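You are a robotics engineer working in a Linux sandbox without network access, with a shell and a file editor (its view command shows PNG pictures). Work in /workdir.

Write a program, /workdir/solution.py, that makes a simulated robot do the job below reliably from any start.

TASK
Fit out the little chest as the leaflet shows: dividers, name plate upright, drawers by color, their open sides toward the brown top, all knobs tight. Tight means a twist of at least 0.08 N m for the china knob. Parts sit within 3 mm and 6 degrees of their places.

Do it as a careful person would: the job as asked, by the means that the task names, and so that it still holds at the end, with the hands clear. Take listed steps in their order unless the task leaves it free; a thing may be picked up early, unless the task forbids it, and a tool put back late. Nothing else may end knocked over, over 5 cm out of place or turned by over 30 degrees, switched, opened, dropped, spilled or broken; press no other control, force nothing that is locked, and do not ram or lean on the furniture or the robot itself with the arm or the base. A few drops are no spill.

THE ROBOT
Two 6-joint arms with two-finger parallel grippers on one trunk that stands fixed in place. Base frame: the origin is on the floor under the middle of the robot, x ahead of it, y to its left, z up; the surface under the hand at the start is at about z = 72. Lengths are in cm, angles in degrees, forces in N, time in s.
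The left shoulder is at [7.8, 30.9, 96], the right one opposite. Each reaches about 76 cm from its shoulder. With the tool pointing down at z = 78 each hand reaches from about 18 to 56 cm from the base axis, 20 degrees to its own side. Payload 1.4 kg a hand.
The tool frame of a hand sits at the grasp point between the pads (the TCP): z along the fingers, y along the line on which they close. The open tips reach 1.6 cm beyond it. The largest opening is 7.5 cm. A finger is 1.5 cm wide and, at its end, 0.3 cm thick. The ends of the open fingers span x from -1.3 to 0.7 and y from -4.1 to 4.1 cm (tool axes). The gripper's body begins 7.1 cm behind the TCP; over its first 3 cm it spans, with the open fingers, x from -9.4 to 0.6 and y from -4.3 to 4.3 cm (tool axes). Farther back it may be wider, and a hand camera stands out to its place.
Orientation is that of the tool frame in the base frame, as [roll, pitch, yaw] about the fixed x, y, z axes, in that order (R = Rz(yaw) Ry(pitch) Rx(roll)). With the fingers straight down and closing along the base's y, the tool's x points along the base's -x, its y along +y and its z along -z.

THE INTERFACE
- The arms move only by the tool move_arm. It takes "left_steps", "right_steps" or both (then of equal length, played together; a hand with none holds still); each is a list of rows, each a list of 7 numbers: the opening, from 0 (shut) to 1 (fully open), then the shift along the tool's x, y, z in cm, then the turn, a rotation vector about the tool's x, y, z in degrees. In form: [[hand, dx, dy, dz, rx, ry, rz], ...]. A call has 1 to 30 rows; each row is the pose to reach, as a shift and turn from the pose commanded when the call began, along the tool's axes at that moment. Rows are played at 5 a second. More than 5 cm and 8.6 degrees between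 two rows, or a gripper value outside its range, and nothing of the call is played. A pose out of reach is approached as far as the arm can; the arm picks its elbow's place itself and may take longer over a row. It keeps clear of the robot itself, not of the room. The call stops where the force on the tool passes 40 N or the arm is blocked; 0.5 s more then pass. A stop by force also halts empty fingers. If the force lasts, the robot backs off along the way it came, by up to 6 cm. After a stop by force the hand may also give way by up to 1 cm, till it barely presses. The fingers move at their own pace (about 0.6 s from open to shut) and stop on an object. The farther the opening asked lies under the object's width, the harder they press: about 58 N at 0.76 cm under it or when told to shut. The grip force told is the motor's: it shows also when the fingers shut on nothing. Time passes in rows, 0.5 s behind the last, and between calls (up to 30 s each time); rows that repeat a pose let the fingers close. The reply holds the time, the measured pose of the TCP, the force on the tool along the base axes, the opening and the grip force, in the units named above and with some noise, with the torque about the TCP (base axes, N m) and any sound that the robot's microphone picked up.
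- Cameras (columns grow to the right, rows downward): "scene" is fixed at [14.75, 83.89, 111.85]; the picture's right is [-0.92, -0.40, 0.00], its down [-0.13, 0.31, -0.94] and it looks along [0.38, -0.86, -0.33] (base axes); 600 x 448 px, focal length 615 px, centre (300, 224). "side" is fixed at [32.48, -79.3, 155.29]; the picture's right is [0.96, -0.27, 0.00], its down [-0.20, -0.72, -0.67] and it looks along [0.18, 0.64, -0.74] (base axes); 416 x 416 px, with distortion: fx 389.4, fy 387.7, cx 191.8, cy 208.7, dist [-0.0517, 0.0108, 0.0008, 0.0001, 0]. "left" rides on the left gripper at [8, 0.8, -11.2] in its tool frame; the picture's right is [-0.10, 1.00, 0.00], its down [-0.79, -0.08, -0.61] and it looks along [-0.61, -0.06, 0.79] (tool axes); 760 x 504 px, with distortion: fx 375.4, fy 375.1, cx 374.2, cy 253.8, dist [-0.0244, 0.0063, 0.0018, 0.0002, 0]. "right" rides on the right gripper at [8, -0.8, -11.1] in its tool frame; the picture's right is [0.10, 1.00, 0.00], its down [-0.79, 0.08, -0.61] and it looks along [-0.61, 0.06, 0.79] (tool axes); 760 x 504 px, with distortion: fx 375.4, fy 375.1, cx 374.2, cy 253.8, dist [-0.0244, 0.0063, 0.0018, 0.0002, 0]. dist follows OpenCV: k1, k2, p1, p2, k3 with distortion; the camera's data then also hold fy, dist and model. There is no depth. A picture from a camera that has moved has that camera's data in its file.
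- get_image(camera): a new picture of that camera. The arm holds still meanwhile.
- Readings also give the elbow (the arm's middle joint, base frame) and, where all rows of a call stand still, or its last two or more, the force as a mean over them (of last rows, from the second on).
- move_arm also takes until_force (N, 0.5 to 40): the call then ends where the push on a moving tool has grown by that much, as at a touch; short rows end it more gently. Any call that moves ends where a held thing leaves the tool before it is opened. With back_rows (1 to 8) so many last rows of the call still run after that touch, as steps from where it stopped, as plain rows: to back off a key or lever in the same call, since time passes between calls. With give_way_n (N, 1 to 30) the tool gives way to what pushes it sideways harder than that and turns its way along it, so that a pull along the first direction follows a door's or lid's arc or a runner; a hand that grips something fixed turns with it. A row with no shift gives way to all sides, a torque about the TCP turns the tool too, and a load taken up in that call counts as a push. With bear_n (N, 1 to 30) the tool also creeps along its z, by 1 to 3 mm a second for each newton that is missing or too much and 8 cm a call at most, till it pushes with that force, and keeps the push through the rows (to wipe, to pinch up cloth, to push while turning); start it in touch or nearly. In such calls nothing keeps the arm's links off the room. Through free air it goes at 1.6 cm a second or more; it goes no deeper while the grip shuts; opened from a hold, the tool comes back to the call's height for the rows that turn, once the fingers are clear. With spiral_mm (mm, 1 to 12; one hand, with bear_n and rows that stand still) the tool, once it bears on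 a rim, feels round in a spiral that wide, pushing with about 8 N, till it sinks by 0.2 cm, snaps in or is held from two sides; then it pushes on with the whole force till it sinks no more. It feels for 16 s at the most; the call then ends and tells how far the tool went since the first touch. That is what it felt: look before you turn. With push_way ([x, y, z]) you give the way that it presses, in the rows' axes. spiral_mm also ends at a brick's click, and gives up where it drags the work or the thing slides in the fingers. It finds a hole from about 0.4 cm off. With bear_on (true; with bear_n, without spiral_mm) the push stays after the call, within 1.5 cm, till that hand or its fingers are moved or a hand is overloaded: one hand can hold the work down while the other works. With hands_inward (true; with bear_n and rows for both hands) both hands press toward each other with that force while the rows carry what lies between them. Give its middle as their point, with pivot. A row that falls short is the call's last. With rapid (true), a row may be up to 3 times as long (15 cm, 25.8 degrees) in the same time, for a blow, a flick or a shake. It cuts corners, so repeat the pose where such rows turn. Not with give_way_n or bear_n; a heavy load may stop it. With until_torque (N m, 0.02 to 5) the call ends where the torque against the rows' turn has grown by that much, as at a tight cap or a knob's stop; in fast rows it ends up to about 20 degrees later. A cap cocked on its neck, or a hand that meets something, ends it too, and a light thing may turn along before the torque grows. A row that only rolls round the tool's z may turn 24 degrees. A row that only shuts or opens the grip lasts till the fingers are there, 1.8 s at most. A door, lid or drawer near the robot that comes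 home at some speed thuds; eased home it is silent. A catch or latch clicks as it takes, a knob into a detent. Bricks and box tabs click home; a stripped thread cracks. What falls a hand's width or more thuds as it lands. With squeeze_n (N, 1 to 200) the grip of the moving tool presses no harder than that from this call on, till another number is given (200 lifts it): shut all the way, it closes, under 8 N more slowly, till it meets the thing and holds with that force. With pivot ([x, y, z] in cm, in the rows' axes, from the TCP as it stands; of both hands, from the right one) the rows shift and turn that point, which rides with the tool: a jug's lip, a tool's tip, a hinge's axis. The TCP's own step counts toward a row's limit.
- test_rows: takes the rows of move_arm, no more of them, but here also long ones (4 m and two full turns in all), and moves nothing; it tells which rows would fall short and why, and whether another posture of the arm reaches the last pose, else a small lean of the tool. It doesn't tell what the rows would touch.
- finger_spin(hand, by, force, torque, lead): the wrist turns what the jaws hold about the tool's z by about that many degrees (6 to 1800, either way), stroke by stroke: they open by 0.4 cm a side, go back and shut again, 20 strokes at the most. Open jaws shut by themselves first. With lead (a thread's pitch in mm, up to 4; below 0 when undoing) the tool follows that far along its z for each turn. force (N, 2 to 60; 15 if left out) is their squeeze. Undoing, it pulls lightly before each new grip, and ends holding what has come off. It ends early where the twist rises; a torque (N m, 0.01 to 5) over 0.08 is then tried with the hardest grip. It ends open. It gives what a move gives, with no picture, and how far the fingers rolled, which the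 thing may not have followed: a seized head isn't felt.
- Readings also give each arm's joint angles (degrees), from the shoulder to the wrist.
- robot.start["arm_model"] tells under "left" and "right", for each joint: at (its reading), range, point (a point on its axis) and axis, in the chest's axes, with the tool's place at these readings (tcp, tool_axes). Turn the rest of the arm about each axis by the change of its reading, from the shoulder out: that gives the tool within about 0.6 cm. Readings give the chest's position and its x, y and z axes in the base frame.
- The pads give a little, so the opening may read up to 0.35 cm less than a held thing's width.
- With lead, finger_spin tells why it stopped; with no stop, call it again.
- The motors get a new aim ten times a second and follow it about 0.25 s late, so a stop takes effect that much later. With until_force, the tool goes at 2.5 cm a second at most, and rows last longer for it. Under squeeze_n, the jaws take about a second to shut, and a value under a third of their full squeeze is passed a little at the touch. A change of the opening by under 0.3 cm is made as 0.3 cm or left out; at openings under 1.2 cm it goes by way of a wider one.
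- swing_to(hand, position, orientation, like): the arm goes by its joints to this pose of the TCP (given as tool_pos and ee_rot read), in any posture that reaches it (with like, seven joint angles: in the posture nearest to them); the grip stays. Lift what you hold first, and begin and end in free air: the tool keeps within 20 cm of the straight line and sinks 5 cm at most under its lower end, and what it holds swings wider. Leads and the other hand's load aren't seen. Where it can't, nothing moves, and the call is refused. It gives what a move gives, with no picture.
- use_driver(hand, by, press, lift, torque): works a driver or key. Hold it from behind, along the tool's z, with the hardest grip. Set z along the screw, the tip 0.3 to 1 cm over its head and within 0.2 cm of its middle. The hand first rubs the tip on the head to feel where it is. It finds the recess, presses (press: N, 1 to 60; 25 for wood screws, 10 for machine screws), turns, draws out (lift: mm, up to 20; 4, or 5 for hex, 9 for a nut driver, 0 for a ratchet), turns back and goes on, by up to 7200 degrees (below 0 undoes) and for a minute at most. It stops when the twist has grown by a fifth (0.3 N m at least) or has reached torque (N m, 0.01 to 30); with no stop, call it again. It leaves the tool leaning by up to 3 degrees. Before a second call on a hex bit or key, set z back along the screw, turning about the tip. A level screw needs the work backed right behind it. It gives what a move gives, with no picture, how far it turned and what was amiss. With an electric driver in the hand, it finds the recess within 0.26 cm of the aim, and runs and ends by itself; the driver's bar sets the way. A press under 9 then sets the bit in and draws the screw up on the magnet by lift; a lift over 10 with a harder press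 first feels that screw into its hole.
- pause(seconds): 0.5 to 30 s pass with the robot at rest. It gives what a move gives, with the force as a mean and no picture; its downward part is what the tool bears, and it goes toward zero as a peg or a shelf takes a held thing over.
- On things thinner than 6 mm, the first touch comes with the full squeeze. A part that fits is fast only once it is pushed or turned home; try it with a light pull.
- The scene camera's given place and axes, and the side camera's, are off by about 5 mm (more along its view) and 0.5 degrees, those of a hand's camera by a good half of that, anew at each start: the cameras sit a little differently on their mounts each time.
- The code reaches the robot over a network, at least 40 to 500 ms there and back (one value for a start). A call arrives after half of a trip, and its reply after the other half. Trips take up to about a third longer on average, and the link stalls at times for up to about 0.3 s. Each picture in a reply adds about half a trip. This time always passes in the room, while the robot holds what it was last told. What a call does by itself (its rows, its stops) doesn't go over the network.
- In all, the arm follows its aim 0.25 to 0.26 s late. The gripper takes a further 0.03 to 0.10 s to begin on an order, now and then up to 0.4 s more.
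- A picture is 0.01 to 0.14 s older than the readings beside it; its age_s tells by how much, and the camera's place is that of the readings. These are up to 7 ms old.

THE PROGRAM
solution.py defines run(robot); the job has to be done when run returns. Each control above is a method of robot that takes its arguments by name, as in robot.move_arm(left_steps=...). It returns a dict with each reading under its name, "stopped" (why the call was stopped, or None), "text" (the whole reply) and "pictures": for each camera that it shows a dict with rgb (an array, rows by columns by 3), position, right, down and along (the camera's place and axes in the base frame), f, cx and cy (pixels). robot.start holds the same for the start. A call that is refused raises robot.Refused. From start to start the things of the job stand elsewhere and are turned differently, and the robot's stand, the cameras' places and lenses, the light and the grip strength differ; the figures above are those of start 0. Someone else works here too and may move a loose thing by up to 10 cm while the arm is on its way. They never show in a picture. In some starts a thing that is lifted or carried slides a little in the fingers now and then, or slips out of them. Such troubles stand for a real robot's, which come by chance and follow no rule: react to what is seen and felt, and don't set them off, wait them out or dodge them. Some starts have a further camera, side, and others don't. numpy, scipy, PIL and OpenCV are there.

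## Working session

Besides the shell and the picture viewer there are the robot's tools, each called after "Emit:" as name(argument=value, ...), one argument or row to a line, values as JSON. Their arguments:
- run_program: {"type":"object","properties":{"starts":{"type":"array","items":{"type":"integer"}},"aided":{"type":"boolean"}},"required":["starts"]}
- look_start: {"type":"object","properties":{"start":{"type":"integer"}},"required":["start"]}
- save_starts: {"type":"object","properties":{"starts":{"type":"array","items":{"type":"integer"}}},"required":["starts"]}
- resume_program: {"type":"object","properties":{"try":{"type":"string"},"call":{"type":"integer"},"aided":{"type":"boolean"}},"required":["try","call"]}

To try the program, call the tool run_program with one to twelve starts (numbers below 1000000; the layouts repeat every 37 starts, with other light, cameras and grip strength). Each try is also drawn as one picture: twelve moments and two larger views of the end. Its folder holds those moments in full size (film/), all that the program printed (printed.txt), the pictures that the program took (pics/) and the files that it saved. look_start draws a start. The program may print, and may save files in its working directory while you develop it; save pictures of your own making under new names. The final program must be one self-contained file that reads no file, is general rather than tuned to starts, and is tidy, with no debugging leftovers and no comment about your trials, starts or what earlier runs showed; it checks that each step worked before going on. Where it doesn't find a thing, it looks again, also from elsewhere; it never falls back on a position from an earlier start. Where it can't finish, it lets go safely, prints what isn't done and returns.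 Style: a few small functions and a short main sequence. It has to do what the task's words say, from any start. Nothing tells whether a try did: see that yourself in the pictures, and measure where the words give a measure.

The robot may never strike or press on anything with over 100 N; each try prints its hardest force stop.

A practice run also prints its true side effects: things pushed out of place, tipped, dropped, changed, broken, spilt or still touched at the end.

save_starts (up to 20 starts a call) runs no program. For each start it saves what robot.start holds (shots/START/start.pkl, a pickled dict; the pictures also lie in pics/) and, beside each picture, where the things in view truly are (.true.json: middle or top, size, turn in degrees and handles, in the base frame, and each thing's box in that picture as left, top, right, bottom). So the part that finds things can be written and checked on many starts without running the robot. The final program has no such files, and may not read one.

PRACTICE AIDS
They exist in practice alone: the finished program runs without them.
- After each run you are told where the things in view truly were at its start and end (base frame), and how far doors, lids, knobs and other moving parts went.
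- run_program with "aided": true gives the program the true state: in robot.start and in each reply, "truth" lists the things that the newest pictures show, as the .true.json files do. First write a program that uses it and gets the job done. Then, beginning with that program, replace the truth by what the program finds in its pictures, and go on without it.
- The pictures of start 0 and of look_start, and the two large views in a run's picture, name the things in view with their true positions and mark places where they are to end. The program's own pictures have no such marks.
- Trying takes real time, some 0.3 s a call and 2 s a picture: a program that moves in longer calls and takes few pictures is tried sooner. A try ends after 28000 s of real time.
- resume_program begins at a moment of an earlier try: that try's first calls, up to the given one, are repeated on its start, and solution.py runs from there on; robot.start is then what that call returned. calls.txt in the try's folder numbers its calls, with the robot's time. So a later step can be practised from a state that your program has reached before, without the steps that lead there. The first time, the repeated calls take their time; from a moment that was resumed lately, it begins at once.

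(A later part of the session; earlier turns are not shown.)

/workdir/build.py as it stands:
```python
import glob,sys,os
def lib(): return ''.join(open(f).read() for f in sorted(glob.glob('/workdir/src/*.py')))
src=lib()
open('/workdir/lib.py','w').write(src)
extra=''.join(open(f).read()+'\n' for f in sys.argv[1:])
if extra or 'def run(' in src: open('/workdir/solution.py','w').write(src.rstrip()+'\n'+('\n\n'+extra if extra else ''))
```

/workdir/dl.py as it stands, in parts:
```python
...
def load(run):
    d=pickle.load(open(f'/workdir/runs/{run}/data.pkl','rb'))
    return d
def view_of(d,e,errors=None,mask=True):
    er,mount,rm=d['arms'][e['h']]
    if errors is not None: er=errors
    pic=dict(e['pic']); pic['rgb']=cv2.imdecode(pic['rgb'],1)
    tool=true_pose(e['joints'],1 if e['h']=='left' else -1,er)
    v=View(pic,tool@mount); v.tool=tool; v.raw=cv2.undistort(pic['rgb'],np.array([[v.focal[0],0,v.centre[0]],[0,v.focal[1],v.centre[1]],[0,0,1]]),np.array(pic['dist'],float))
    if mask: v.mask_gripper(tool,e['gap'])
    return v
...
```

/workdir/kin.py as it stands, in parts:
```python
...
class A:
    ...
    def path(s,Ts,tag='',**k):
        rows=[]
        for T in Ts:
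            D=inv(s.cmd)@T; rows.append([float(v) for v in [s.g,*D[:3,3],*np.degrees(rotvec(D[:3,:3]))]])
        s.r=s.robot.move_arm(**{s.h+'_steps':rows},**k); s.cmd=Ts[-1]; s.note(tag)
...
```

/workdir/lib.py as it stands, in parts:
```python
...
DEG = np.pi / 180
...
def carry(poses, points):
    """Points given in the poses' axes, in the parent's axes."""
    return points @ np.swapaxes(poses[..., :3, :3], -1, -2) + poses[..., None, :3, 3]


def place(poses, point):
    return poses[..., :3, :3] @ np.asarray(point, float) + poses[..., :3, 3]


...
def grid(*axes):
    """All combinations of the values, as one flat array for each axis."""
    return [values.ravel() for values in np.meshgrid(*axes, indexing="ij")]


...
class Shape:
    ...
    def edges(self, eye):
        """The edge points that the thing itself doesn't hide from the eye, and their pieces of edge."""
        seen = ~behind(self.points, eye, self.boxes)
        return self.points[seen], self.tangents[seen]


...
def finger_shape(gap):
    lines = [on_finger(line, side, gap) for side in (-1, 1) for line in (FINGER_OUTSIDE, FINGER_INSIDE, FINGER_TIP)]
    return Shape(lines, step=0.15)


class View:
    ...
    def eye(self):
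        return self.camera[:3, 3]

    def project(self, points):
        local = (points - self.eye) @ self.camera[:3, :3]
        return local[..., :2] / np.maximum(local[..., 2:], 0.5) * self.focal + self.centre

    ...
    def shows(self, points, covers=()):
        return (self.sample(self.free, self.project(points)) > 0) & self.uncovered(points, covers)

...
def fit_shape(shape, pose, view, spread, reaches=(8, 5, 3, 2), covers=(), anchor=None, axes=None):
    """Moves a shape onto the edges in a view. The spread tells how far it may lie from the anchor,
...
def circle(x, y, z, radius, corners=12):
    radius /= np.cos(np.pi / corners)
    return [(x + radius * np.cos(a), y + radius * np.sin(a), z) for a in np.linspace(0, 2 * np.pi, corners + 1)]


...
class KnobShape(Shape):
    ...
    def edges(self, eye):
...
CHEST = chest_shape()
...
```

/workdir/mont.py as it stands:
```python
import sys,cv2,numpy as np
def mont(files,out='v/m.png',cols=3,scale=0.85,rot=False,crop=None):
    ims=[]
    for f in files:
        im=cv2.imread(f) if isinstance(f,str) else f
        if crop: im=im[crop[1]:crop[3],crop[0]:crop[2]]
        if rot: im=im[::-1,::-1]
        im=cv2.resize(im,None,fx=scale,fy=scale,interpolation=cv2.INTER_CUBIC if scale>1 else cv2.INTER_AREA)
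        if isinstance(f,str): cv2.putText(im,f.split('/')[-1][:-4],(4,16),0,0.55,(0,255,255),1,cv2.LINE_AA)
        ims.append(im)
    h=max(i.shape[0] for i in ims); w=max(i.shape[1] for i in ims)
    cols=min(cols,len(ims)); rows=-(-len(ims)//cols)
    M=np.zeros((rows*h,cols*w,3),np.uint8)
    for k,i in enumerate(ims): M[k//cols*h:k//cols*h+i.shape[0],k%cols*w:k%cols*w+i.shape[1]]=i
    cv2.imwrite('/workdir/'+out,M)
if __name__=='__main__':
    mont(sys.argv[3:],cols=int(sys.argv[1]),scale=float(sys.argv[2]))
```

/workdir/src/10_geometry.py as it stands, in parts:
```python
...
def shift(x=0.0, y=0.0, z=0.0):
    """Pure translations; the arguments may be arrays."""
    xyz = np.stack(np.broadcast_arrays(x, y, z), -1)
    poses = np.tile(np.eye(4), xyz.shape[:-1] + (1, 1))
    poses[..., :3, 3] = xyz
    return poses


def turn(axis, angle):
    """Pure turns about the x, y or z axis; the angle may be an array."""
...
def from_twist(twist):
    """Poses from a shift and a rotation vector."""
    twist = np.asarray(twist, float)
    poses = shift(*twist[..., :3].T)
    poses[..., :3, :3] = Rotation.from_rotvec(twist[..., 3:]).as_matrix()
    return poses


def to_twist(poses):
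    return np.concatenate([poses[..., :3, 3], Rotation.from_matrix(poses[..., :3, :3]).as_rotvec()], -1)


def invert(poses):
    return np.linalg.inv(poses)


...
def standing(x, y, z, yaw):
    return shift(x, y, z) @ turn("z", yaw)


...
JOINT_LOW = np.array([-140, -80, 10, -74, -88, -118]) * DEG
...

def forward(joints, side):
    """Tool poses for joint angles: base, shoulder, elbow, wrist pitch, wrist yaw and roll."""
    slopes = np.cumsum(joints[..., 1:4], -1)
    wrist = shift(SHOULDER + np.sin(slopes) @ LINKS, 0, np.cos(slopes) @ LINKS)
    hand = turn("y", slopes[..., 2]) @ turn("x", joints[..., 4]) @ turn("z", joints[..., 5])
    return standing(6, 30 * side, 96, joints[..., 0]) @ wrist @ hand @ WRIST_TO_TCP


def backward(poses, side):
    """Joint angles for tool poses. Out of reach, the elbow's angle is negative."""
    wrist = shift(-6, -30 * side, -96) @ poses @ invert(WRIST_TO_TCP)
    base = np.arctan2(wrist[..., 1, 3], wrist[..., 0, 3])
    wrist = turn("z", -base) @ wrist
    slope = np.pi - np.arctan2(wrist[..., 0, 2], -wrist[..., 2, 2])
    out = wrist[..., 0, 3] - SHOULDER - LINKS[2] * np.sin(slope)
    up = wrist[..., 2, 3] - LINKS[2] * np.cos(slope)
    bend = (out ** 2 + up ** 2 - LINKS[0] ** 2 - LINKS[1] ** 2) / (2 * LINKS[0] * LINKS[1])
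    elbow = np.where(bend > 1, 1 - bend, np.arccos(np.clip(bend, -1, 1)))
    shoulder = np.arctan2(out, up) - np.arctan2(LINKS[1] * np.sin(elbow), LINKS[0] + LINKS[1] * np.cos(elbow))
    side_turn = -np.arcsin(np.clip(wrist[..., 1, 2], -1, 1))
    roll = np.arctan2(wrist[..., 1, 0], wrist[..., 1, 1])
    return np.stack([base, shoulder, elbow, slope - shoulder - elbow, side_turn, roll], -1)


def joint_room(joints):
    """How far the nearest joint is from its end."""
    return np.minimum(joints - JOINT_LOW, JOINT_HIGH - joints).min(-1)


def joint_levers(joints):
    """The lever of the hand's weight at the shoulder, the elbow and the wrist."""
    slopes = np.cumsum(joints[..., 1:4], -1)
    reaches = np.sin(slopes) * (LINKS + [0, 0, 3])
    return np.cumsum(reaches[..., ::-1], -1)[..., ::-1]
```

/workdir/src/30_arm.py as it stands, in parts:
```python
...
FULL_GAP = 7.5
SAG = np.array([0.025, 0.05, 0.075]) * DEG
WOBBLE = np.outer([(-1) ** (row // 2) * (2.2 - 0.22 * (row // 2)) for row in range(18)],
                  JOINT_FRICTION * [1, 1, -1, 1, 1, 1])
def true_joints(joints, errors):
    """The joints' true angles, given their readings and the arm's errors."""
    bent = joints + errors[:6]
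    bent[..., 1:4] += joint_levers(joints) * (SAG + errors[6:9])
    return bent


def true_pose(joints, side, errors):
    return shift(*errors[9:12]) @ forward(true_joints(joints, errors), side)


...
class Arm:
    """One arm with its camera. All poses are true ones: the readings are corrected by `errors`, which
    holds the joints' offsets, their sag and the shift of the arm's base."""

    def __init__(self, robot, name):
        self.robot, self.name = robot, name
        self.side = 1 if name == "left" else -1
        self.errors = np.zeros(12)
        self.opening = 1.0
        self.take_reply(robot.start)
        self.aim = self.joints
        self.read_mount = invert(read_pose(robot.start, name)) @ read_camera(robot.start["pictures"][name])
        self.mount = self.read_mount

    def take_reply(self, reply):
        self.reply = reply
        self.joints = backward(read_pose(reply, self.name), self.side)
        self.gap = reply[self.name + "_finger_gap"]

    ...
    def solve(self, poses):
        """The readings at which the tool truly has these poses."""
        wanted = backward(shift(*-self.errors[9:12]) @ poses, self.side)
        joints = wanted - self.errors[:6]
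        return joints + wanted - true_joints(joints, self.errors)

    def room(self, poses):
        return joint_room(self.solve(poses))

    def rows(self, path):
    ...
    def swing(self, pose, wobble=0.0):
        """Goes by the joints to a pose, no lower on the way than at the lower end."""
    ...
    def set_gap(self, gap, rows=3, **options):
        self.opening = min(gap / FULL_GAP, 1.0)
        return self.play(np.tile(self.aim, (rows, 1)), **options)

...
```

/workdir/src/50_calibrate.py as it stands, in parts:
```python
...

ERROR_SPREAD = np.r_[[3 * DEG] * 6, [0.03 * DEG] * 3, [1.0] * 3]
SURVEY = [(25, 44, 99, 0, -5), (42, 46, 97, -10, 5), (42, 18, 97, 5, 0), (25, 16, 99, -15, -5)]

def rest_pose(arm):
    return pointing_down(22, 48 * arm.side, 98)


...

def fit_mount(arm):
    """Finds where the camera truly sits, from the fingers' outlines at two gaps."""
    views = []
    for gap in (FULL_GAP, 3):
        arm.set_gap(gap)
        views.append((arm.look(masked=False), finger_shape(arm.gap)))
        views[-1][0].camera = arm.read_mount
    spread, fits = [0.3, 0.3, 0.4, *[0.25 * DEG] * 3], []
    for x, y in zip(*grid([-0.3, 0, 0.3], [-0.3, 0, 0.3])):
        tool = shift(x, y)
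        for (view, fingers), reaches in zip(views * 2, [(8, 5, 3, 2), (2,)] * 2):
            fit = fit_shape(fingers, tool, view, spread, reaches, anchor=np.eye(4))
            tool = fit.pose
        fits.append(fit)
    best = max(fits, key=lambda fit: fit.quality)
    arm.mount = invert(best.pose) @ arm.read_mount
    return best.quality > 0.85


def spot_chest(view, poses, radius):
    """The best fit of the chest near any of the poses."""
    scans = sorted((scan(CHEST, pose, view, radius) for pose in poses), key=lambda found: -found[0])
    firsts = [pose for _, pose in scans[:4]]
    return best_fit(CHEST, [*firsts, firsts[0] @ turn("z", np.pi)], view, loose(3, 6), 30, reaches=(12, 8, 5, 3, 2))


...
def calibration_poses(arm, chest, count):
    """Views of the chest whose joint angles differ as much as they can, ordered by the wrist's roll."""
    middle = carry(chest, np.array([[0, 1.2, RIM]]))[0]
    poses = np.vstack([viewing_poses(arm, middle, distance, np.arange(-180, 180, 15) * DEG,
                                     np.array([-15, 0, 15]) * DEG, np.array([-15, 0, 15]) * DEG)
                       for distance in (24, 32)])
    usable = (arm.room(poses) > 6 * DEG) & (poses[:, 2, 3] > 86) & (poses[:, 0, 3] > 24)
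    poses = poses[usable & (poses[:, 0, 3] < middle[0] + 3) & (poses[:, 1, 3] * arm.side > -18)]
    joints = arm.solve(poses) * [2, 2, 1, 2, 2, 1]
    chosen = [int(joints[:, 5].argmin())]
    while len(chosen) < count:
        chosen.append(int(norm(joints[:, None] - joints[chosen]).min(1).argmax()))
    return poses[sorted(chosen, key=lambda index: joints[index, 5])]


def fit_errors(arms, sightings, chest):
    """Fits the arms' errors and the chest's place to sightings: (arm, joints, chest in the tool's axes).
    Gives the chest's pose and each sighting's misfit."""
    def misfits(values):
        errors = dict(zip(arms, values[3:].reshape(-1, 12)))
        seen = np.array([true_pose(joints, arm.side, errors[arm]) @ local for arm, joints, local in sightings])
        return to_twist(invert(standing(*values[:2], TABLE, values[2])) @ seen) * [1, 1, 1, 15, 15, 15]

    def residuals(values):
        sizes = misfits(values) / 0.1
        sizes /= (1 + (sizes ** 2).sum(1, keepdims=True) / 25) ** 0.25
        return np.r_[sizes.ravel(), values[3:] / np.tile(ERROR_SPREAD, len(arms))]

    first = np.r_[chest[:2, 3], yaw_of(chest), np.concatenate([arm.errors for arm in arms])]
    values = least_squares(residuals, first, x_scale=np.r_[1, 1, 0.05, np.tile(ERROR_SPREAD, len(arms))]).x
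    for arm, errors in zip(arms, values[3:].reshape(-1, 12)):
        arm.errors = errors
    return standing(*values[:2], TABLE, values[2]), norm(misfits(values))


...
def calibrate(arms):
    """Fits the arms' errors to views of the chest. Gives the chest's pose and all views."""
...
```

```bash
cd /workdir && python - <<'E'
import re
p='src/30_arm.py'; s=open(p).read()
s=s.replace("SAG = np.array([0.025, 0.05, 0.075]) * DEG\n","""USUAL_ERRORS = np.r_[np.array([0, 0, -0.5, 0.5, 0, 0, 0.017, 0.031, 0.065]) * DEG, 0.3, 0, 0, 0, -1 * DEG]
ERROR_SPREAD = np.r_[np.array([0.6, 1.2, 1.3, 3.5, 1.5, 3, 0.02, 0.02, 0.03]) * DEG, 1.4, 0.6, 0.6, [0.5 * DEG] * 2]
""")
s=s.replace("joint_levers(joints) * (SAG + errors[6:9])","joint_levers(joints) * errors[6:9]")
s=s.replace('''def true_pose(joints, side, errors):
    return shift(*errors[9:12]) @ forward(true_joints(joints, errors), side)
''','''def stand_error(side, errors):
    return arm_base(side) @ from_twist([*errors[9:], 0]) @ invert(arm_base(side))


def true_pose(joints, side, errors):
    return stand_error(side, errors) @ forward(true_joints(joints, errors), side)
''')
s=s.replace("the joints' offsets, their sag and the shift of the arm's base.","the joints' offsets, their sag, and the shift and lean of the arm's base.")
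s=s.replace("self.errors = np.zeros(12)","self.errors = USUAL_ERRORS")
s=s.replace("backward(shift(*-self.errors[9:12]) @ poses, self.side)","backward(invert(stand_error(self.side, self.errors)) @ poses, self.side)")
s=s.replace('''        return joint_room(self.solve(poses))
''','''        """How far the poses are from the joints' ends and from a stretched elbow."""
        return np.minimum(joint_room(self.solve(poses)), backward(poses, self.side)[..., 2] - JOINT_LOW[2])
''')
open(p,'w').write(s)
p='src/10_geometry.py'; s=open(p).read()
s=s.replace('''def forward(joints, side):''','''def arm_base(side):
    return shift(6, 30 * side, 96)


def forward(joints, side):''')
s=s.replace("return standing(6, 30 * side, 96, joints[..., 0]) @ wrist","return arm_base(side) @ turn(\"z\", joints[..., 0]) @ wrist")
s=s.replace("wrist = shift(-6, -30 * side, -96) @ poses","wrist = invert(arm_base(side)) @ poses")
open(p,'w').write(s)
p='src/50_calibrate.py'; s=open(p).read()
s=s.replace("ERROR_SPREAD = np.r_[[3 * DEG] * 6, [0.03 * DEG] * 3, [1.0] * 3]\n","")
s=s.replace("reshape(-1, 12)","reshape(len(arms), -1)")
s=s.replace("values[3:] / np.tile(ERROR_SPREAD, len(arms))]\n\n    first","((values[3:].reshape(len(arms), -1) - USUAL_ERRORS) / ERROR_SPREAD).ravel()]\n\n    first")
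s=s.replace('''    poses = poses[usable & (poses[:, 0, 3] < middle[0] + 3) & (poses[:, 1, 3] * arm.side > -18)]
''','''    usable &= (poses[:, 0, 3] < middle[0] + 3) & (poses[:, 1, 3] * arm.side > -18)
    poses = poses[usable & (arm.solve(poses)[:, 2] > 40 * DEG)]
''')
s=s.replace("np.array([-15, 0, 15]) * DEG, np.array([-15, 0, 15]) * DEG)","np.array([-15, 0, 15, 30]) * DEG, np.array([-25, -12, 0, 12, 25]) * DEG)")
open(p,'w').write(s)
E
python build.py && cat > c10.py <<'E'
from dl import *
S=pickle.load(open('sight.pkl','rb'))
class A: pass
for r,s in S.items():
    arms={}
    for h in ('right','left'):
        a=A(); a.side=1 if h=='left' else -1; a.errors=USUAL_ERRORS; arms[h]=a
    L=[(arms[e['h']],e['joints'],e['local']) for e in s['L'] if e['joints'][2]>30*DEG]
    ch,m=fit_errors(list(arms.values()),L,s['chest'])
    print(r,to_twist(invert(s['truth'])@ch)[[0,1,5]]*[1,1,57],len(L),np.sort(m)[-4:])
E
python c10.py; cat truth.py; python - <<'E'
import sys; sys.path.insert(0,'/workdir')
import pickle
for s in (5,11,33):
    import json,glob
    for f in sorted(glob.glob(f'/workdir/shots/{s}/pics/*scene.true.json'))[:1]:
        print(s,[(t['name'][:6],t['centre'],t['yaw'],t['tilt']) for t in json.load(open(f))])
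E
```

```text
009_start1 [ 0.14 -1.49 -0.55] 14 [0.11 0.11 0.12 0.21]
009_start12 [-0.5  -0.11  0.03] 14 [0.13 0.14 0.2  0.23]
009_start14 [-0.2  -0.09 -0.45] 15 [0.14 0.16 0.19 0.33]
009_start20 [-1.35 -0.59 -0.58] 15 [0.25 0.27 0.28 0.62]
009_start26 [ 0.3   0.18 -0.22] 17 [0.16 0.16 0.19 0.2 ]
009_start28 [ 0.18 -1.56 -0.78] 15 [0.26 0.29 0.34 0.59]
009_start29 [-1.19  0.98  0.53] 17 [0.18 0.18 0.22 0.23]
009_start32 [-0.84 -0.44  0.16] 16 [0.18 0.19 0.21 0.27]
009_start34 [-0.11  0.89  0.38] 18 [0.17 0.25 0.26 0.32]
009_start35 [ 0.6   0.5  -0.47] 10 [0.15 0.19 0.2  0.22]
009_start4 [-0.55  0.04 -0.54] 17 [0.18 0.19 0.26 0.26]
009_start6 [-0.5   0.98 -0.41] 15 [0.21 0.21 0.23 0.23]
import json,glob,pickle
def truth(i):
    out=[]
    for f in glob.glob(f'shots/{i}/pics/*.true.json'):
        for t in json.load(open(f))['things']:
            if not any(o['name']==t['name'] and o['centre']==t['centre'] for o in out): out.append(t)
    return sorted(out,key=lambda t:t['name'])
if __name__=='__main__':
  for i in range(37):
    s=pickle.load(open(f'shots/{i}/start.pkl','rb'))
    T=truth(i)
    f=[t for t in T if 'frame' in t['name']][0]
    ld=[t for t in T if 'long' in t['name']]
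    odd=[(t['name'][:9],t['tilt']) for t in T if t['tilt']>2]
    print(i,len(T),'side' in s['pictures'],f['centre'],f['yaw'],'L',[(t['centre'][:2],t['yaw']) for t in ld],odd)Traceback (most recent call last):
  File "<stdin>", line 6, in <module>
TypeError: string indices must be integers, not 'str'
```

```bash
cd /workdir && python - <<'E'
p='src/50_calibrate.py'; s=open(p).read()
old=s[s.index("    def residuals(values):"):s.index("    first = np.r_[chest")]
new='''    def residuals(values):
        sizes = misfits(values) / 0.1
        sizes /= (1 + (sizes ** 2).sum(1, keepdims=True) / 25) ** 0.25
        errors = values[3:].reshape(len(arms), -1)
        ahead = [true_pose(AHEAD, arm.side, own) - forward(AHEAD, arm.side) for arm, own in zip(arms, errors)]
        return np.r_[sizes.ravel(), ((errors - USUAL_ERRORS) / ERROR_SPREAD).ravel(), np.ravel(ahead)[3::4] / 0.3]

'''
s=s.replace(old,new)
s=s.replace("SURVEY = [","AHEAD = np.array([0, 15, 70, 95, 0, 0]) * DEG\nSURVEY = [")
open(p,'w').write(s)
E
python build.py && python c10.py; python truth.py | cut -c1-200
```

```text
009_start1 [ 0.06 -0.19 -0.47] 14 [0.11 0.12 0.13 0.22]
009_start12 [ 0.06 -0.    0.2 ] 14 [0.13 0.14 0.21 0.24]
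009_start14 [-0.03 -0.1  -0.4 ] 15 [0.14 0.17 0.2  0.33]
009_start20 [-0.03 -0.11 -0.45] 15 [0.24 0.27 0.29 0.62]
009_start26 [ 0.07  0.06 -0.22] 17 [0.16 0.17 0.19 0.21]
009_start28 [ 0.08  0.13 -0.39] 15 [0.27 0.29 0.34 0.6 ]
009_start29 [-0.05  0.09  0.57] 17 [0.18 0.19 0.21 0.23]
009_start32 [-0.13 -0.11 -0.  ] 16 [0.18 0.18 0.21 0.27]
009_start34 [-0.04 -0.09  0.31] 18 [0.17 0.25 0.27 0.32]
009_start35 [-0.09 -0.17 -0.37] 10 [0.16 0.2  0.2  0.22]
009_start4 [-0.11 -0.08 -0.29] 17 [0.18 0.19 0.26 0.26]
009_start6 [-0.12 -0.17 -0.31] 15 [0.21 0.21 0.22 0.23]
0 16 True [52.5, -4.6, 74.9] 28.0 L [([62.7, -36.5], -90.0)] [('green min', 17)]
1 16 True [38.6, 11.4, 74.9] -90.0 L [([52.5, -22.3], -87.0)] [('china kno', 180), ('name plat', 11), ('yellow mi', 12)]
2 16 True [48.9, 4.6, 74.9] -178.0 L [([57.6, -27.0], -88.0)] [('pink mini', 12)]
3 16 True [49.4, 13.2, 74.9] -174.0 L [([62.7, -21.5], -90.0)] [('grey mini', 11)]
4 16 True [43.6, 17.9, 74.9] 94.0 L [([47.7, -16.3], -87.0)] [('china kno', 74), ('grey mini', 87), ('yellow mi', 9)]
5 16 True [42.9, 5.0, 74.9] -7.0 L [([52.7, -21.5], -90.0)] []
6 16 True [53.6, 4.9, 74.9] 84.0 L [([67.7, -27.4], -92.0)] [('name plat', 17), ('pink mini', 19)]
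7 16 True [39.4, 7.6, 74.9] 106.0 L [([52.7, -21.5], -90.0)] [('yellow mi', 13)]
8 16 True [53.4, -0.2, 74.9] -39.0 L [([63.0, -33.0], -88.0)] [('green min', 12), ('yellow mi', 14)]
9 16 True [54.7, 9.1, 74.9] 172.0 L [([63.6, -22.0], -86.0)] [('pink mini', 12)]
10 16 True [41.2, 0.9, 74.9] -96.0 L [([57.7, -26.5], -90.0)] [('green min', 15)]
11 16 True [30.9, 8.5, 74.9] -21.0 L [([47.7, -21.5], -90.0)] [('grey mini', 18)]
12 16 True [36.2, 15.3, 74.9] 29.0 L [([47.7, -16.5], -90.0)] [('china kno', 180), ('green min', 14), ('grey mini', 12), ('yellow mi', 87)]
13 16 True [44.8, 7.0, 74.9] -175.0 L [([57.7, -26.5], -90.0)] [('grey mini', 14)]
14 16 True [47.9, 15.0, 74.9] -18.0 L [([58.2, -17.8], -91.0)] [('china kno', 180), ('pink mini', 87)]
15 16 True [47.6, 4.6, 74.9] 31.0 L [([57.7, -26.5], -90.0)] [('green min', 13), ('grey mini', 11)]
16 16 True [47.1, -4.3, 74.9] -114.0 L [([58.0, -37.7], -90.0)] [('green min', 12), ('grey mini', 15)]
17 16 True [42.9, 7.9, 74.9] -107.0 L [([52.7, -21.5], -90.0)] [('pink mini', 17)]
18 16 True [53.8, 9.2, 74.9] -88.0 L [([64.1, -21.6], -89.0)] [('grey mini', 15), ('yellow mi', 14)]
19 16 True [48.1, 15.4, 74.9] 60.0 L [([57.7, -16.5], -90.0)] [('green min', 14)]
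20 16 True [51.7, 3.0, 74.9] -24.0 L [([67.7, -26.5], -90.0)] [('name plat', 19)]
21 16 True [54.7, 0.5, 74.9] -64.0 L [([62.7, -31.5], -90.0)] [('grey mini', 11)]
22 16 True [48.2, 14.1, 74.9] 158.0 L [([57.7, -16.5], -90.0)] [('pink mini', 14)]
23 16 True [54.3, 7.3, 74.9] 10.0 L [([62.7, -21.5], -90.0)] [('grey mini', 13)]
24 16 True [44.7, 13.0, 74.9] 172.0 L [([58.1, -20.4], -85.0)] [('grey mini', 13), ('name plat', 11)]
25 16 True [52.9, 4.9, 74.9] 99.0 L [([62.7, -26.5], -90.0)] []
26 16 True [33.4, 7.1, 74.9] 6.0 L [([47.7, -21.5], -90.0)] [('china kno', 70)]
27 16 True [43.2, 13.6, 74.9] 177.0 L [([57.7, -16.5], -90.0)] [('grey mini', 17), ('pink mini', 14)]
28 16 True [47.6, 4.3, 74.9] -80.0 L [([57.7, -26.5], -90.0)] [('green min', 17), ('grey mini', 13), ('pink mini', 87)]
29 16 True [43.6, 2.2, 74.9] -151.0 L [([52.7, -26.5], -90.0)] [('green min', 24)]
30 16 True [45.1, 6.3, 74.9] -12.0 L [([52.7, -21.5], -90.0)] [('grey mini', 14), ('name plat', 10), ('pink mini', 12)]
31 16 True [43.0, -0.1, 74.9] -14.0 L [([52.7, -31.5], -90.0)] [('pink mini', 12)]
32 16 True [45.9, 3.1, 74.9] 172.0 L [([57.7, -26.5], -90.0)] [('china kno', 73), ('green min', 87), ('grey mini', 13), ('name plat', 14), ('pink mini', 10)]
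33 16 True [47.8, 5.7, 74.9] 158.0 L [([57.7, -26.5], -90.0)] []
34 16 True [44.8, 6.8, 74.9] 79.0 L [([57.7, -21.5], -90.0)] [('china kno', 180), ('grey mini', 15)]
35 16 True [55.2, 7.9, 74.9] 142.0 L [([62.8, -23.4], -92.0)] [('grey mini', 13), ('name plat', 13), ('yellow mi', 87)]
36 16 True [43.5, 9.8, 74.9] 117.0 L [([52.7, -21.5], -90.0)] [('yellow mi', 16)]
```

```bash
cd /workdir && cat > dev_base.py <<'E'
import pickle,time,base64,builtins
np.set_printoptions(precision=2,suppress=True,linewidth=200)
class Rec:
    def __init__(s,robot): s.r=robot; s.start=robot.start; s.Refused=robot.Refused; s.last=robot.start; s.n=0
    def __getattr__(s,n):
        def f(**k):
            s.last=getattr(s.r,n)(**k); s.n+=1; return s.last
        return f
LOG=[]
_look=Arm.look
def look(a,masked=True):
    v=_look(a,masked); p=a.robot.last['pictures'][a.name]; v.n=len(LOG); v.truth=a.robot.last.get('truth')
    LOG.append(dict(tag='',call=a.robot.n,h=a.name,joints=a.joints,aim=a.aim,gap=a.gap,pic=dict(p,rgb=cv2.imencode('.png',p['rgb'])[1]),masked=masked,truth=v.truth,fits=[])); return v
Arm.look=look
def note(v,name,pose): LOG[v.n]['fits'].append((name,pose))
def tpose(t):
    n=t['name']; p=standing(*t['centre'][:2],t['foot_top_z'][0],t['yaw']*DEG)
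    return p@shift(y=-.75) if 'frame' in n else p
def dump(arms,**k):
    pickle.dump(dict(log=LOG,arms={a.name:(a.errors,a.mount,a.read_mount) for a in arms},**k),open('data.pkl','wb'))
def tw(p): t=to_twist(p); return np.r_[t[:3],t[3:]/DEG]
def restore(robot,state):
    arms=[]
    for h in ('right','left'):
        a=Arm.__new__(Arm); a.robot=robot; a.name=h; a.side=1 if h=='left' else -1
        a.errors,a.mount,a.read_mount=state['arms'][h]; a.opening=1.0
        a.take_reply(robot.pause(seconds=.5)); a.aim=a.joints; arms.append(a)
    return arms
def resync(a):
    p=forward(a.joints,a.side)
    a.take_reply(a.robot.swing_to(hand=a.name,position=p[:3,3].tolist(),orientation=Rotation.from_matrix(p[:3,:3]).as_euler('xyz',degrees=True).tolist())); a.aim=backward(p,a.side)
E
cat > e1.py <<'E'
def run(robot):
    robot=Rec(robot)
    arms=[Arm(robot,'right'),Arm(robot,'left')]
    for a in arms: a.swing(rest_pose(a))
    chest,views,mis=calibrate(arms); print(len(mis),mis)
    print('calls',robot.n)
    dump(arms,chest=chest,truth=robot.start['truth'])
E
python build.py dev_base.py e1.py
```

```text
(no output)
```

Emit:
run_program(
  starts=[5,26],
  aided=true,
)

```text
start 5: the program ran to its end; ended at 96 s after 58 calls; force stops 0; side effects: none; picture: runs/010_start5/film.png
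truly, at the start (base frame, cm): little chest frame middle [42.9, 5.0, 74.9], turned -7.0 degrees; long divider middle [52.7, -21.5, 75.1], turned -90.0 degrees; short divider middle [43.0, -25.0, 75.1], turned 0.0 degrees; short divider middle [43.0, -30.3, 75.1], turned 0.0 degrees; name plate middle [32.0, -27.5, 73.4], turned -90.0 degrees; red mini drawer middle [41.5, 33.5, 76.0], turned -90.0 degrees; yellow mini drawer middle [51.4, 47.5, 76.0], turned 151.0 degrees; green mini drawer middle [36.0, 53.5, 75.1], turned 0.0 degrees; pink mini drawer middle [52.5, 35.7, 76.0], turned -95.0 degrees; teal mini drawer middle [41.5, 43.5, 76.0], turned 90.0 degrees; grey mini drawer middle [28.6, 35.2, 76.0], turned 31.0 degrees; china knob middle [41.8, -7.9, 73.2], turned 157.0 degrees; china knob middle [46.8, -21.5, 74.1], turned 28.0 degrees; china knob middle [41.4, -15.4, 74.1], turned 49.0 degrees; china knob middle [39.1, -22.1, 74.1], turned 93.0 degrees; china knob middle [25.7, 0.4, 73.2], turned -27.0 degrees
truly, at the end (base frame, cm): little chest frame middle [42.9, 5.0, 74.9], turned -7.0 degrees; long divider middle [52.7, -21.5, 75.1], turned -90.0 degrees; short divider middle [43.0, -25.0, 75.1], turned 0.0 degrees; short divider middle [43.0, -30.3, 75.1], turned 0.0 degrees; name plate middle [32.0, -27.5, 73.4], turned -90.0 degrees; red mini drawer middle [41.5, 33.5, 76.0], turned -90.0 degrees; yellow mini drawer middle [51.4, 47.5, 76.0], turned 151.0 degrees; green mini drawer middle [36.0, 53.5, 75.1], turned 0.0 degrees; pink mini drawer middle [52.5, 35.7, 76.0], turned -95.0 degrees; teal mini drawer middle [41.5, 43.5, 76.0], turned 90.0 degrees; grey mini drawer middle [28.6, 35.2, 76.0], turned 31.0 degrees; china knob middle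 [41.8, -7.9, 73.2], turned 157.0 degrees; china knob middle [46.8, -21.5, 74.1], turned 28.0 degrees; china knob middle [41.4, -15.4, 74.1], turned 49.0 degrees; china knob middle [39.1, -22.1, 74.1], turned 93.0 degrees; china knob middle [25.7, 0.4, 73.2], turned -27.0 degrees
14 [1.24 0.66 0.89 0.23 0.56 1.25 1.45 0.05 0.13 0.07 0.13 0.1  0.21 0.17]
calls 58

start 26: the program ran to its end; ended at 109 s after 60 calls; force stops 0; side effects: none; picture: runs/010_start26/film.png
truly, at the start (base frame, cm): little chest frame middle [33.4, 7.1, 74.9], turned 6.0 degrees; long divider middle [47.7, -21.5, 75.1], turned -90.0 degrees; short divider middle [38.0, -25.0, 75.1], turned 0.0 degrees; short divider middle [38.0, -30.3, 75.1], turned 0.0 degrees; name plate middle [22.0, -36.2, 72.5], turned -160.0 degrees; red mini drawer middle [32.5, 35.0, 76.0], turned -92.0 degrees; yellow mini drawer middle [43.5, 42.3, 76.0], turned -152.0 degrees; green mini drawer middle [19.2, 43.1, 76.0], turned 152.0 degrees; pink mini drawer middle [37.9, 23.9, 75.1], turned 124.0 degrees; teal mini drawer middle [32.7, 43.2, 76.0], turned -71.0 degrees; grey mini drawer middle [28.6, 23.4, 75.1], turned -115.0 degrees; china knob middle [39.8, -7.3, 73.2], turned -22.0 degrees; china knob middle [41.5, -18.8, 74.1], turned 0.0 degrees; china knob middle [32.6, -5.2, 73.2], turned -15.0 degrees; china knob middle [34.5, -18.8, 74.1], turned 0.0 degrees; china knob middle [23.7, -4.0, 73.1], turned 56.0 degrees
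truly, at the end (base frame, cm): little chest frame middle [33.4, 7.1, 74.9], turned 6.0 degrees; long divider middle [47.7, -21.5, 75.1], turned -90.0 degrees; short divider middle [38.0, -25.0, 75.1], turned 0.0 degrees; short divider middle [38.0, -30.3, 75.1], turned 0.0 degrees; name plate middle [22.0, -36.2, 72.5], turned -160.0 degrees; red mini drawer middle [32.5, 35.0, 76.0], turned -92.0 degrees; yellow mini drawer middle [43.5, 42.3, 76.0], turned -152.0 degrees; green mini drawer middle [19.2, 43.1, 76.0], turned 152.0 degrees; pink mini drawer middle [37.9, 23.9, 75.1], turned 124.0 degrees; teal mini drawer middle [32.7, 43.2, 76.0], turned -71.0 degrees; grey mini drawer middle [28.6, 23.4, 75.1], turned -115.0 degrees; china knob middle [39.8, -7.3, 73.2], turned -22.0 degrees; china knob middle [41.5, -18.8, 74.1], turned 0.0 degrees; china knob middle [32.6, -5.2, 73.2], turned -15.0 degrees; china knob middle [34.5, -18.8, 74.1], turned 0.0 degrees; china knob middle [23.7, -4.0, 73.1], turned 56.0 degrees
14 [0.18 0.08 0.06 0.11 0.12 0.05 0.24 0.16 0.12 0.07 0.11 0.14 0.2  0.13]
calls 60
```

```bash
cd /workdir && cat > c11.py <<'E'
from dl import *
import sys
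d=load(sys.argv[1]); t=d['truth'][0]; ch=standing(*t['centre'][:2],72,t['yaw']*DEG)@shift(y=-.75)
for h,(er,m,rm) in d['arms'].items(): print(h,er[:9]/DEG,er[9:12],er[12:]/DEG,to_twist(m@invert(rm)))
for i,e in enumerate(d['log']):
    if not e['masked']: continue
    v=view_of(d,e); side=1 if e['h']=='left' else -1
    if not v.shows(place(ch,[0,0,5])[None])[0]: continue
    f=spot_chest(v,ch@turn('z',np.arange(-4,5,4)*DEG),4)
    tool=ch@invert(f.pose)@v.tool; rd=forward(e['joints'],side); B=turn('z',-e['joints'][0])
    print(i,e['h'][0],'%.2f'%f.quality,(e['joints']/DEG).round(0),'dq',((backward(tool,side)-e['joints'])/DEG).round(1),'lag',((e['aim']-e['joints'])/DEG).round(1),'dp',B[:3,:3]@(tool[:3,3]-rd[:3,3]),'dr',(to_twist(B@tool@invert(B@rd))[3:]/DEG).round(1))
E
python c11.py 010_start5
```

```text
right [-0.29  0.5  -0.41 -5.01 -1.77  3.57  0.02  0.02  0.05] [-1.95 -0.39 -0.3 ] [-0.58 -1.23] [-0.06 -0.38 -0.43  0.   -0.    0.  ]
left [-0.32  0.36 -0.1   0.9  -0.1   2.2   0.    0.02  0.06] [ 0.47 -0.16  0.31] [ 0.18 -0.54] [-0.32  0.05  0.29  0.    0.   -0.  ]
4 r 0.96 [16. 33. 50. 95. -1. 21.] dq [ 0.5 -3.5  7.1 -8.5 -0.9  3.6] lag [-0.1  0.9 -1.1  1.   0.6  0.5] dp [ 0.89  0.83 -0.88] dr [ 1.2 -4.8 -3.1]
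5 r 0.93 [32.  6. 84. 94. -2. 17.] dq [ 1.7 -2.4  4.5 -7.  -0.7  5. ] lag [ 0.3 -0.4  0.3  0.5 -0.2 -0.1] dp [ 1.    1.3  -1.23] dr [ 0.6 -4.7 -3.3]
6 r 0.97 [  40.   50.   41.   93.  -14. -110.] dq [  1.3  -6.   12.9 -11.1  -0.7   4.7] lag [-0.1  0.9 -0.6 -0.2 -0.7 -0.9] dp [-0.72  1.18 -1.  ] dr [ 0.5 -3.  -3.2]
7 r 0.97 [ 63.  31.  87.  47.  24. -63.] dq [ 2.3 -0.2  4.2 -6.8  0.   5.3] lag [ 0.  -0.9  0.   0.   0.6  0.4] dp [ 0.1   1.84 -1.47] dr [ 1.4 -4.9 -2.3]
8 r 0.91 [ 34.  -3. 122.  26. -17. -59.] dq [ 3.9 -2.8  3.8 -5.8  1.6  5.6] lag [-0.6 -0.5  0.7 -0.7 -0.8  0.2] dp [-0.19  2.09  0.42] dr [ 2.1 -3.2 -1.4]
9 r 0.96 [64. 45. 41. 94. 23.  4.] dq [ 1.9 -1.4  5.6 -7.4 -0.6  5.1] lag [-0.1  0.8 -0.8  0.2  0.6  0.3] dp [ 1.07  1.91 -1.83] dr [ 0.7 -5.2 -2.8]
11 r 0.98 [ 36.   7. 102.  44. -12. 102.] dq [ 0.1 -1.7  3.8 -6.5 -0.4  2.9] lag [ 0.3 -0.6 -0.2  0.3  0.4  0.5] dp [0.55 0.1  0.29] dr [ 1.7 -3.8 -2.2]
12 r 0.85 [ 70.  20.  89.  55.  34. 103.] dq [ 0.6 -0.8  2.4 -4.9 -0.2  3.4] lag [ 0.3  0.8 -1.1  1.2  1.   1.1] dp [1.   0.47 0.05] dr [ 1.  -5.3 -2. ]
15 l 0.91 [29.  4. 86. 94. -2. 29.] dq [-0.2  0.9 -1.3  1.7  0.7  1.9] lag [ 0.  -0.6  0.2  0.6 -0.5  0.4] dp [-0.05 -0.14  0.24] dr [-0.8  1.4 -2. ]
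17 l 0.88 [-16.  34.  49.  97.   1. -21.] dq [ 0.5  1.5 -2.7  2.6  0.2  2.6] lag [-0.   0.3  0.4 -0.1 -0.6 -0.5] dp [-0.15  0.48  0.2 ] dr [-0.2  1.4 -2. ]
19 l 0.92 [ -61.   19.   89.   62.  -36. -112.] dq [ 0.5  1.1 -1.2  1.9 -0.7  2.7] lag [-0.2  0.4  0.1  0.  -0.7 -0.2] dp [-0.47  0.51 -0.28] dr [ 1.   3.3 -1.5]
20 l 0.79 [-19.  46.  52.  81.  19. -51.] dq [ 0.2  1.4 -2.8  2.8 -0.5  2.1] lag [-0.1  1.3 -1.3  0.8  0.5  0.4] dp [-0.12  0.38  0.12] dr [ 0.5  0.7 -1.8]
21 l 0.98 [-49.  51.  44.  86. -27. -39.] dq [ 0.4  2.  -3.2  3.  -0.7  2.1] lag [-0.4  0.9  0.2 -0.3 -0.5  0.3] dp [-0.28  0.6   0.08] dr [ 0.6  2.8 -1.5]
22 l 0.93 [-27. -11. 126.  28.  10. -24.] dq [ 0.   0.8 -0.8  1.7 -0.5  2.4] lag [ 0.6 -0.6  0.9 -0.7  0.6  0.7] dp [-0.3   0.33 -0.35] dr [ 1.8  1.3 -1.5]
23 l 0.92 [-50.  19. 103.  37. -20.  76.] dq [ 0.9  0.6 -0.9  2.  -0.1  2.8] lag [-0.4  0.8 -0.8  0.5 -0.5  0.2] dp [-0.23  0.65 -0.05] dr [ 1.   2.7 -1.6]
24 l 0.88 [-48.  50.  44.  93. -17.  99.] dq [ 0.1  2.6 -4.4  3.7 -0.9  2. ] lag [ 0.3  0.6  0.2 -0.   0.3  0.3] dp [0.21 0.27 0.08] dr [ 0.6  2.5 -1.9]
25 l 0.93 [ -6.  12. 102.  52.  35. 102.] dq [ 0.2  0.8 -1.2  2.1 -0.2  2.2] lag [ 0.2 -0.6  0.6 -0.2  0.5  0.5] dp [-0.06  0.17 -0.1 ] dr [ 0.7  0.4 -1.5]
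```

```bash
cd /workdir && cat > c12.py <<'E'
from dl import *
from mont import mont
d=load('010_start5'); t=d['truth'][0]; ch=standing(*t['centre'][:2],72,t['yaw']*DEG)@shift(y=-.75); ims=[]
for i in (0,1,6,8,9,11):
    e=d['log'][i]; v=view_of(d,e,mask=e['masked']); im=v.raw[:,:,::-1].copy()
    sh=[(finger_shape(e['gap']),v.tool)]
    if i>1: sh.append((CHEST,spot_chest(v,ch@turn('z',np.arange(-4,5,4)*DEG),4).pose))
    for s,pose in sh:
        P,_=s.edges(place(invert(pose),v.eye))
        for q in v.project(carry(pose,P)): cv2.circle(im,tuple(q.round().astype(int)),0,(0,255,0),-1)
    ims.append(im); print(e['gap'],e['pic'].get('age_s'))
mont(ims,cols=2,scale=1,rot=True)
E
python c12.py; cat runs/010_start5/calls.txt | head -32
```

```text
7.5 0.024
3.03 0.046
0.0 0.032
0.0 0.037
0.0 0.045
0.0 0.021
1 1.5 s move_arm
2 3.8 s move_arm
3 6.1 s move_arm
4 7.4 s move_arm
5 7.6 s get_image
6 9.4 s move_arm
7 9.6 s get_image
8 11.9 s move_arm
9 12.1 s get_image
10 14.0 s move_arm
11 14.2 s get_image
12 16.6 s move_arm
13 16.8 s get_image
14 18.6 s move_arm
15 18.8 s get_image
16 26.7 s move_arm
17 27.1 s get_image
18 29.5 s move_arm
19 29.7 s get_image
20 31.9 s move_arm
21 32.1 s get_image
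22 34.8 s move_arm
23 35.0 s get_image
24 38.6 s move_arm
25 38.8 s get_image
26 41.0 s move_arm
27 41.2 s get_image
28 43.5 s move_arm
29 43.7 s get_image
30 49.1 s move_arm
31 51.4 s move_arm
32 52.7 s move_arm
```

View /workdir/v/m.png

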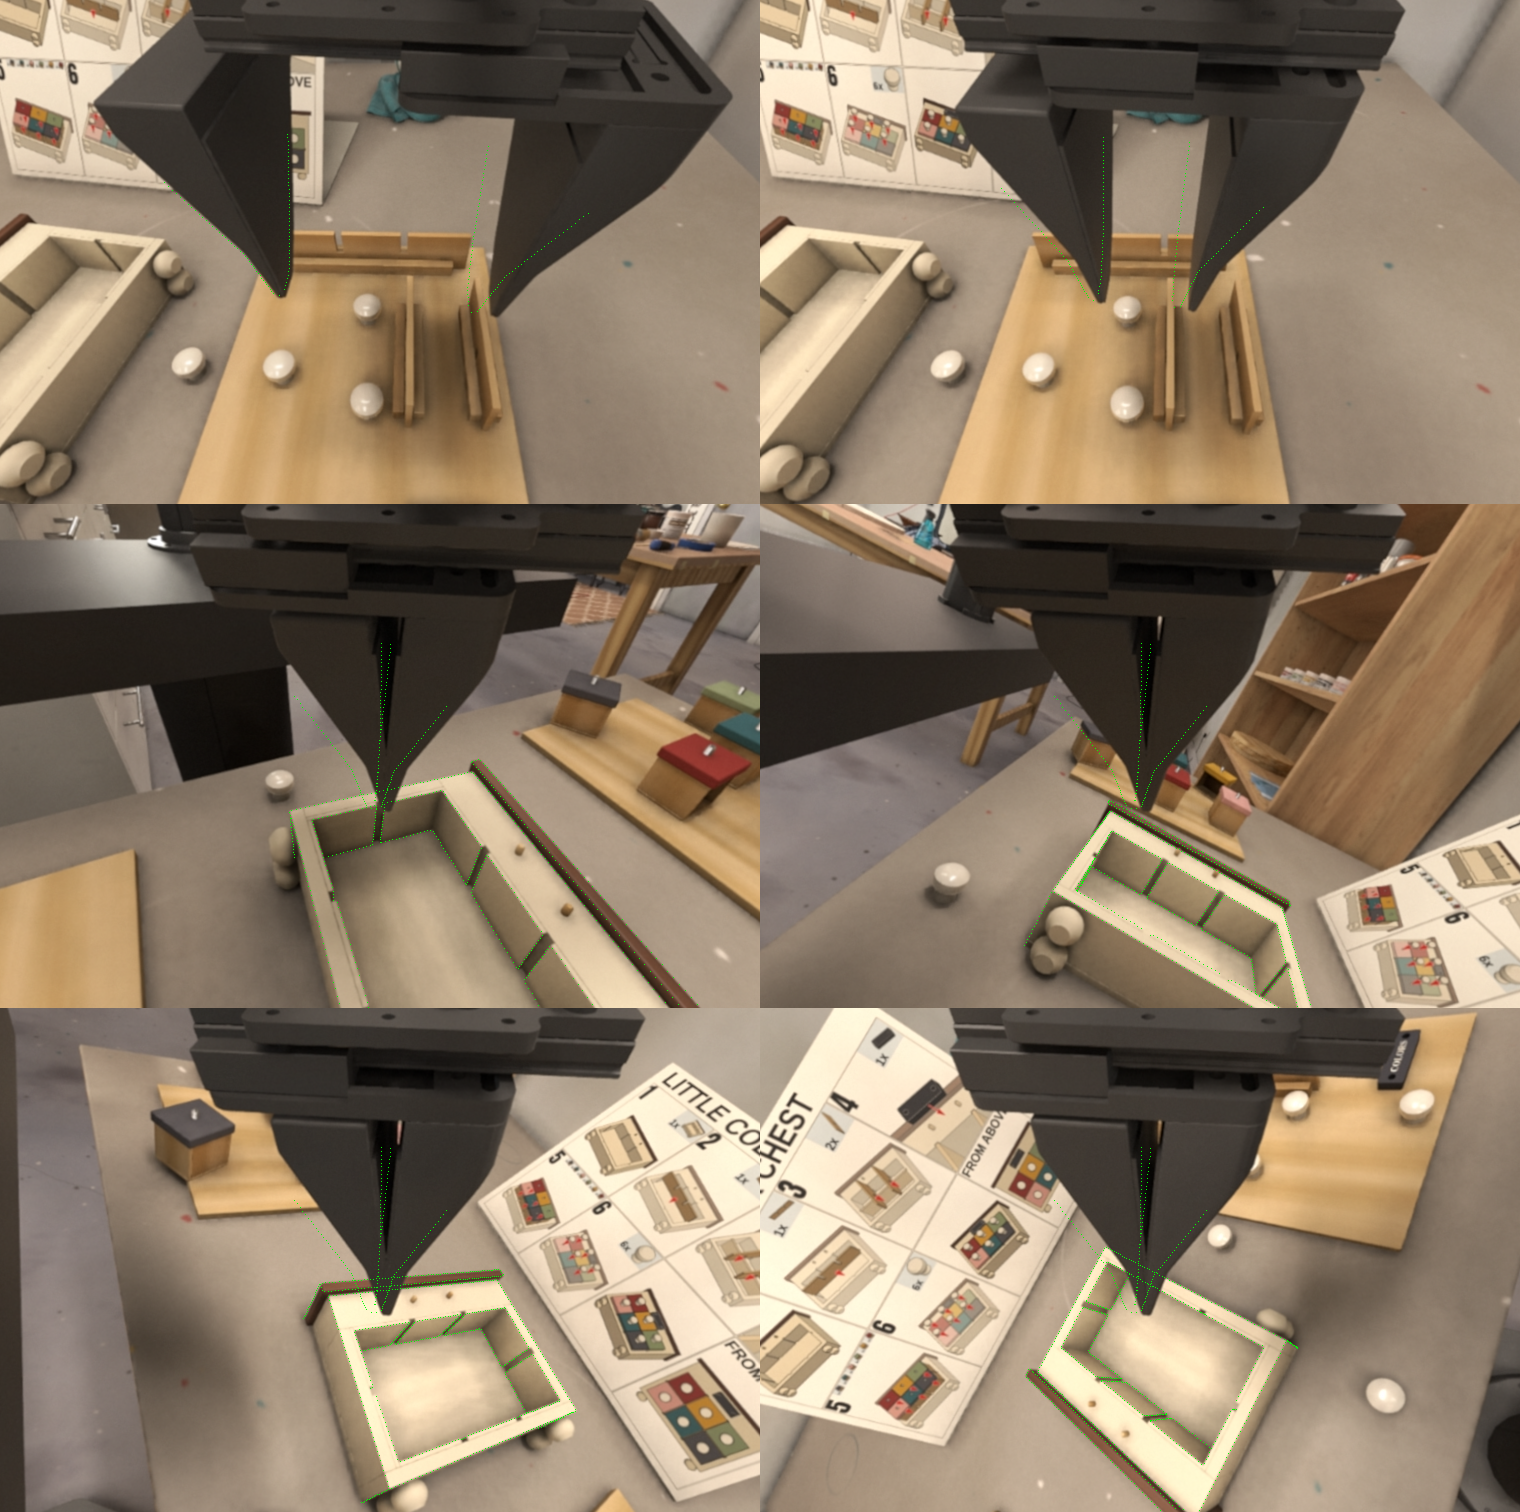

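```bash
cd /workdir && python - <<'E'
p='src/50_calibrate.py'; s=open(p).read()
old=s[s.index("def fit_mount(arm):"):s.index("def spot_chest")]
new='''def match_fingers(views, tool):
    """Fits the fingers' outlines in all views. Gives the worst quality and the tool's pose."""
    for reaches in ((8, 5, 3), (2,)):
        fits = []
        for view, fingers in views:
            fits.append(fit_shape(fingers, tool, view, [0.4, 0.4, 0.4, *[0.25 * DEG] * 3], reaches, anchor=np.eye(4)))
            tool = fits[-1].pose
    return min(fit.quality for fit in fits), tool


def fit_mount(arm):
    """Finds where the camera truly sits, from the fingers' outlines at two gaps."""
    views = []
    for gap in (FULL_GAP, 3):
        arm.set_gap(gap)
        views.append((arm.look(masked=False), finger_shape(arm.gap)))
        views[-1][0].camera = arm.read_mount
    steps = np.linspace(-0.8, 0.8, 5)
    quality, tool = max((match_fingers(views, tool) for tool in shift(*grid(steps, steps, steps[::2]))),
                        key=lambda found: found[0])
    arm.mount = invert(tool) @ arm.read_mount
    return quality > 0.8


'''
s=s.replace(old,new); open(p,'w').write(s)
E
python build.py && cat > c13.py <<'E'
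from dl import *
import time
for r in ('010_start5','010_start26'):
  d=load(r)
  for h in ('right','left'):
    views=[]
    for e in d['log']:
        if e['h']==h and not e['masked']:
            v=view_of(d,e,mask=False); v.camera=d['arms'][h][2]; views.append((v,finger_shape(e['gap'])))
    steps = np.linspace(-0.8, 0.8, 5); t=time.time()
    R=sorted((match_fingers(views, tool) for tool in shift(*grid(steps, steps, steps[::2]))),key=lambda f:-f[0])
    print(r,h,time.time()-t,np.array([q for q,_ in R[:24]]),to_twist(R[0][1]),to_twist(d['arms'][h][2]@invert(d['arms'][h][1])))
E
python c13.py
```

```text
010_start5 right 0.4738729000091553 [0.99 0.99 0.99 0.99 0.99 0.99 0.99 0.99 0.98 0.98 0.98 0.98 0.71 0.44 0.44 0.4  0.34 0.22 0.21 0.19 0.18 0.17 0.17 0.16] [ 0.73 -0.17 -0.67  0.    0.    0.  ] [ 0.06  0.38  0.43 -0.    0.   -0.  ]
010_start5 left 0.47773241996765137 [0.94 0.94 0.94 0.94 0.94 0.94 0.94 0.94 0.94 0.94 0.94 0.94 0.94 0.93 0.93 0.9  0.58 0.53 0.49 0.48 0.47 0.46 0.44 0.42] [ 0.32 -0.05 -0.29 -0.   -0.    0.  ] [ 0.32 -0.05 -0.29 -0.   -0.    0.  ]
010_start26 right 0.4720184803009033 [0.98 0.98 0.98 0.98 0.98 0.98 0.98 0.98 0.98 0.98 0.98 0.98 0.98 0.98 0.98 0.93 0.43 0.43 0.43 0.41 0.41 0.34 0.32 0.31] [ 0.26  0.13 -0.01  0.   -0.   -0.01] [ 0.26  0.13 -0.01  0.   -0.   -0.01]
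010_start26 left 0.478806734085083 [1.   1.   1.   1.   1.   1.   1.   1.   1.   1.   1.   1.   1.   1.   1.   1.   1.   1.   0.91 0.68 0.51 0.51 0.19 0.12] [-0.36  0.06  0.08  0.   -0.    0.  ] [-0.36  0.06  0.08  0.   -0.    0.  ]
```

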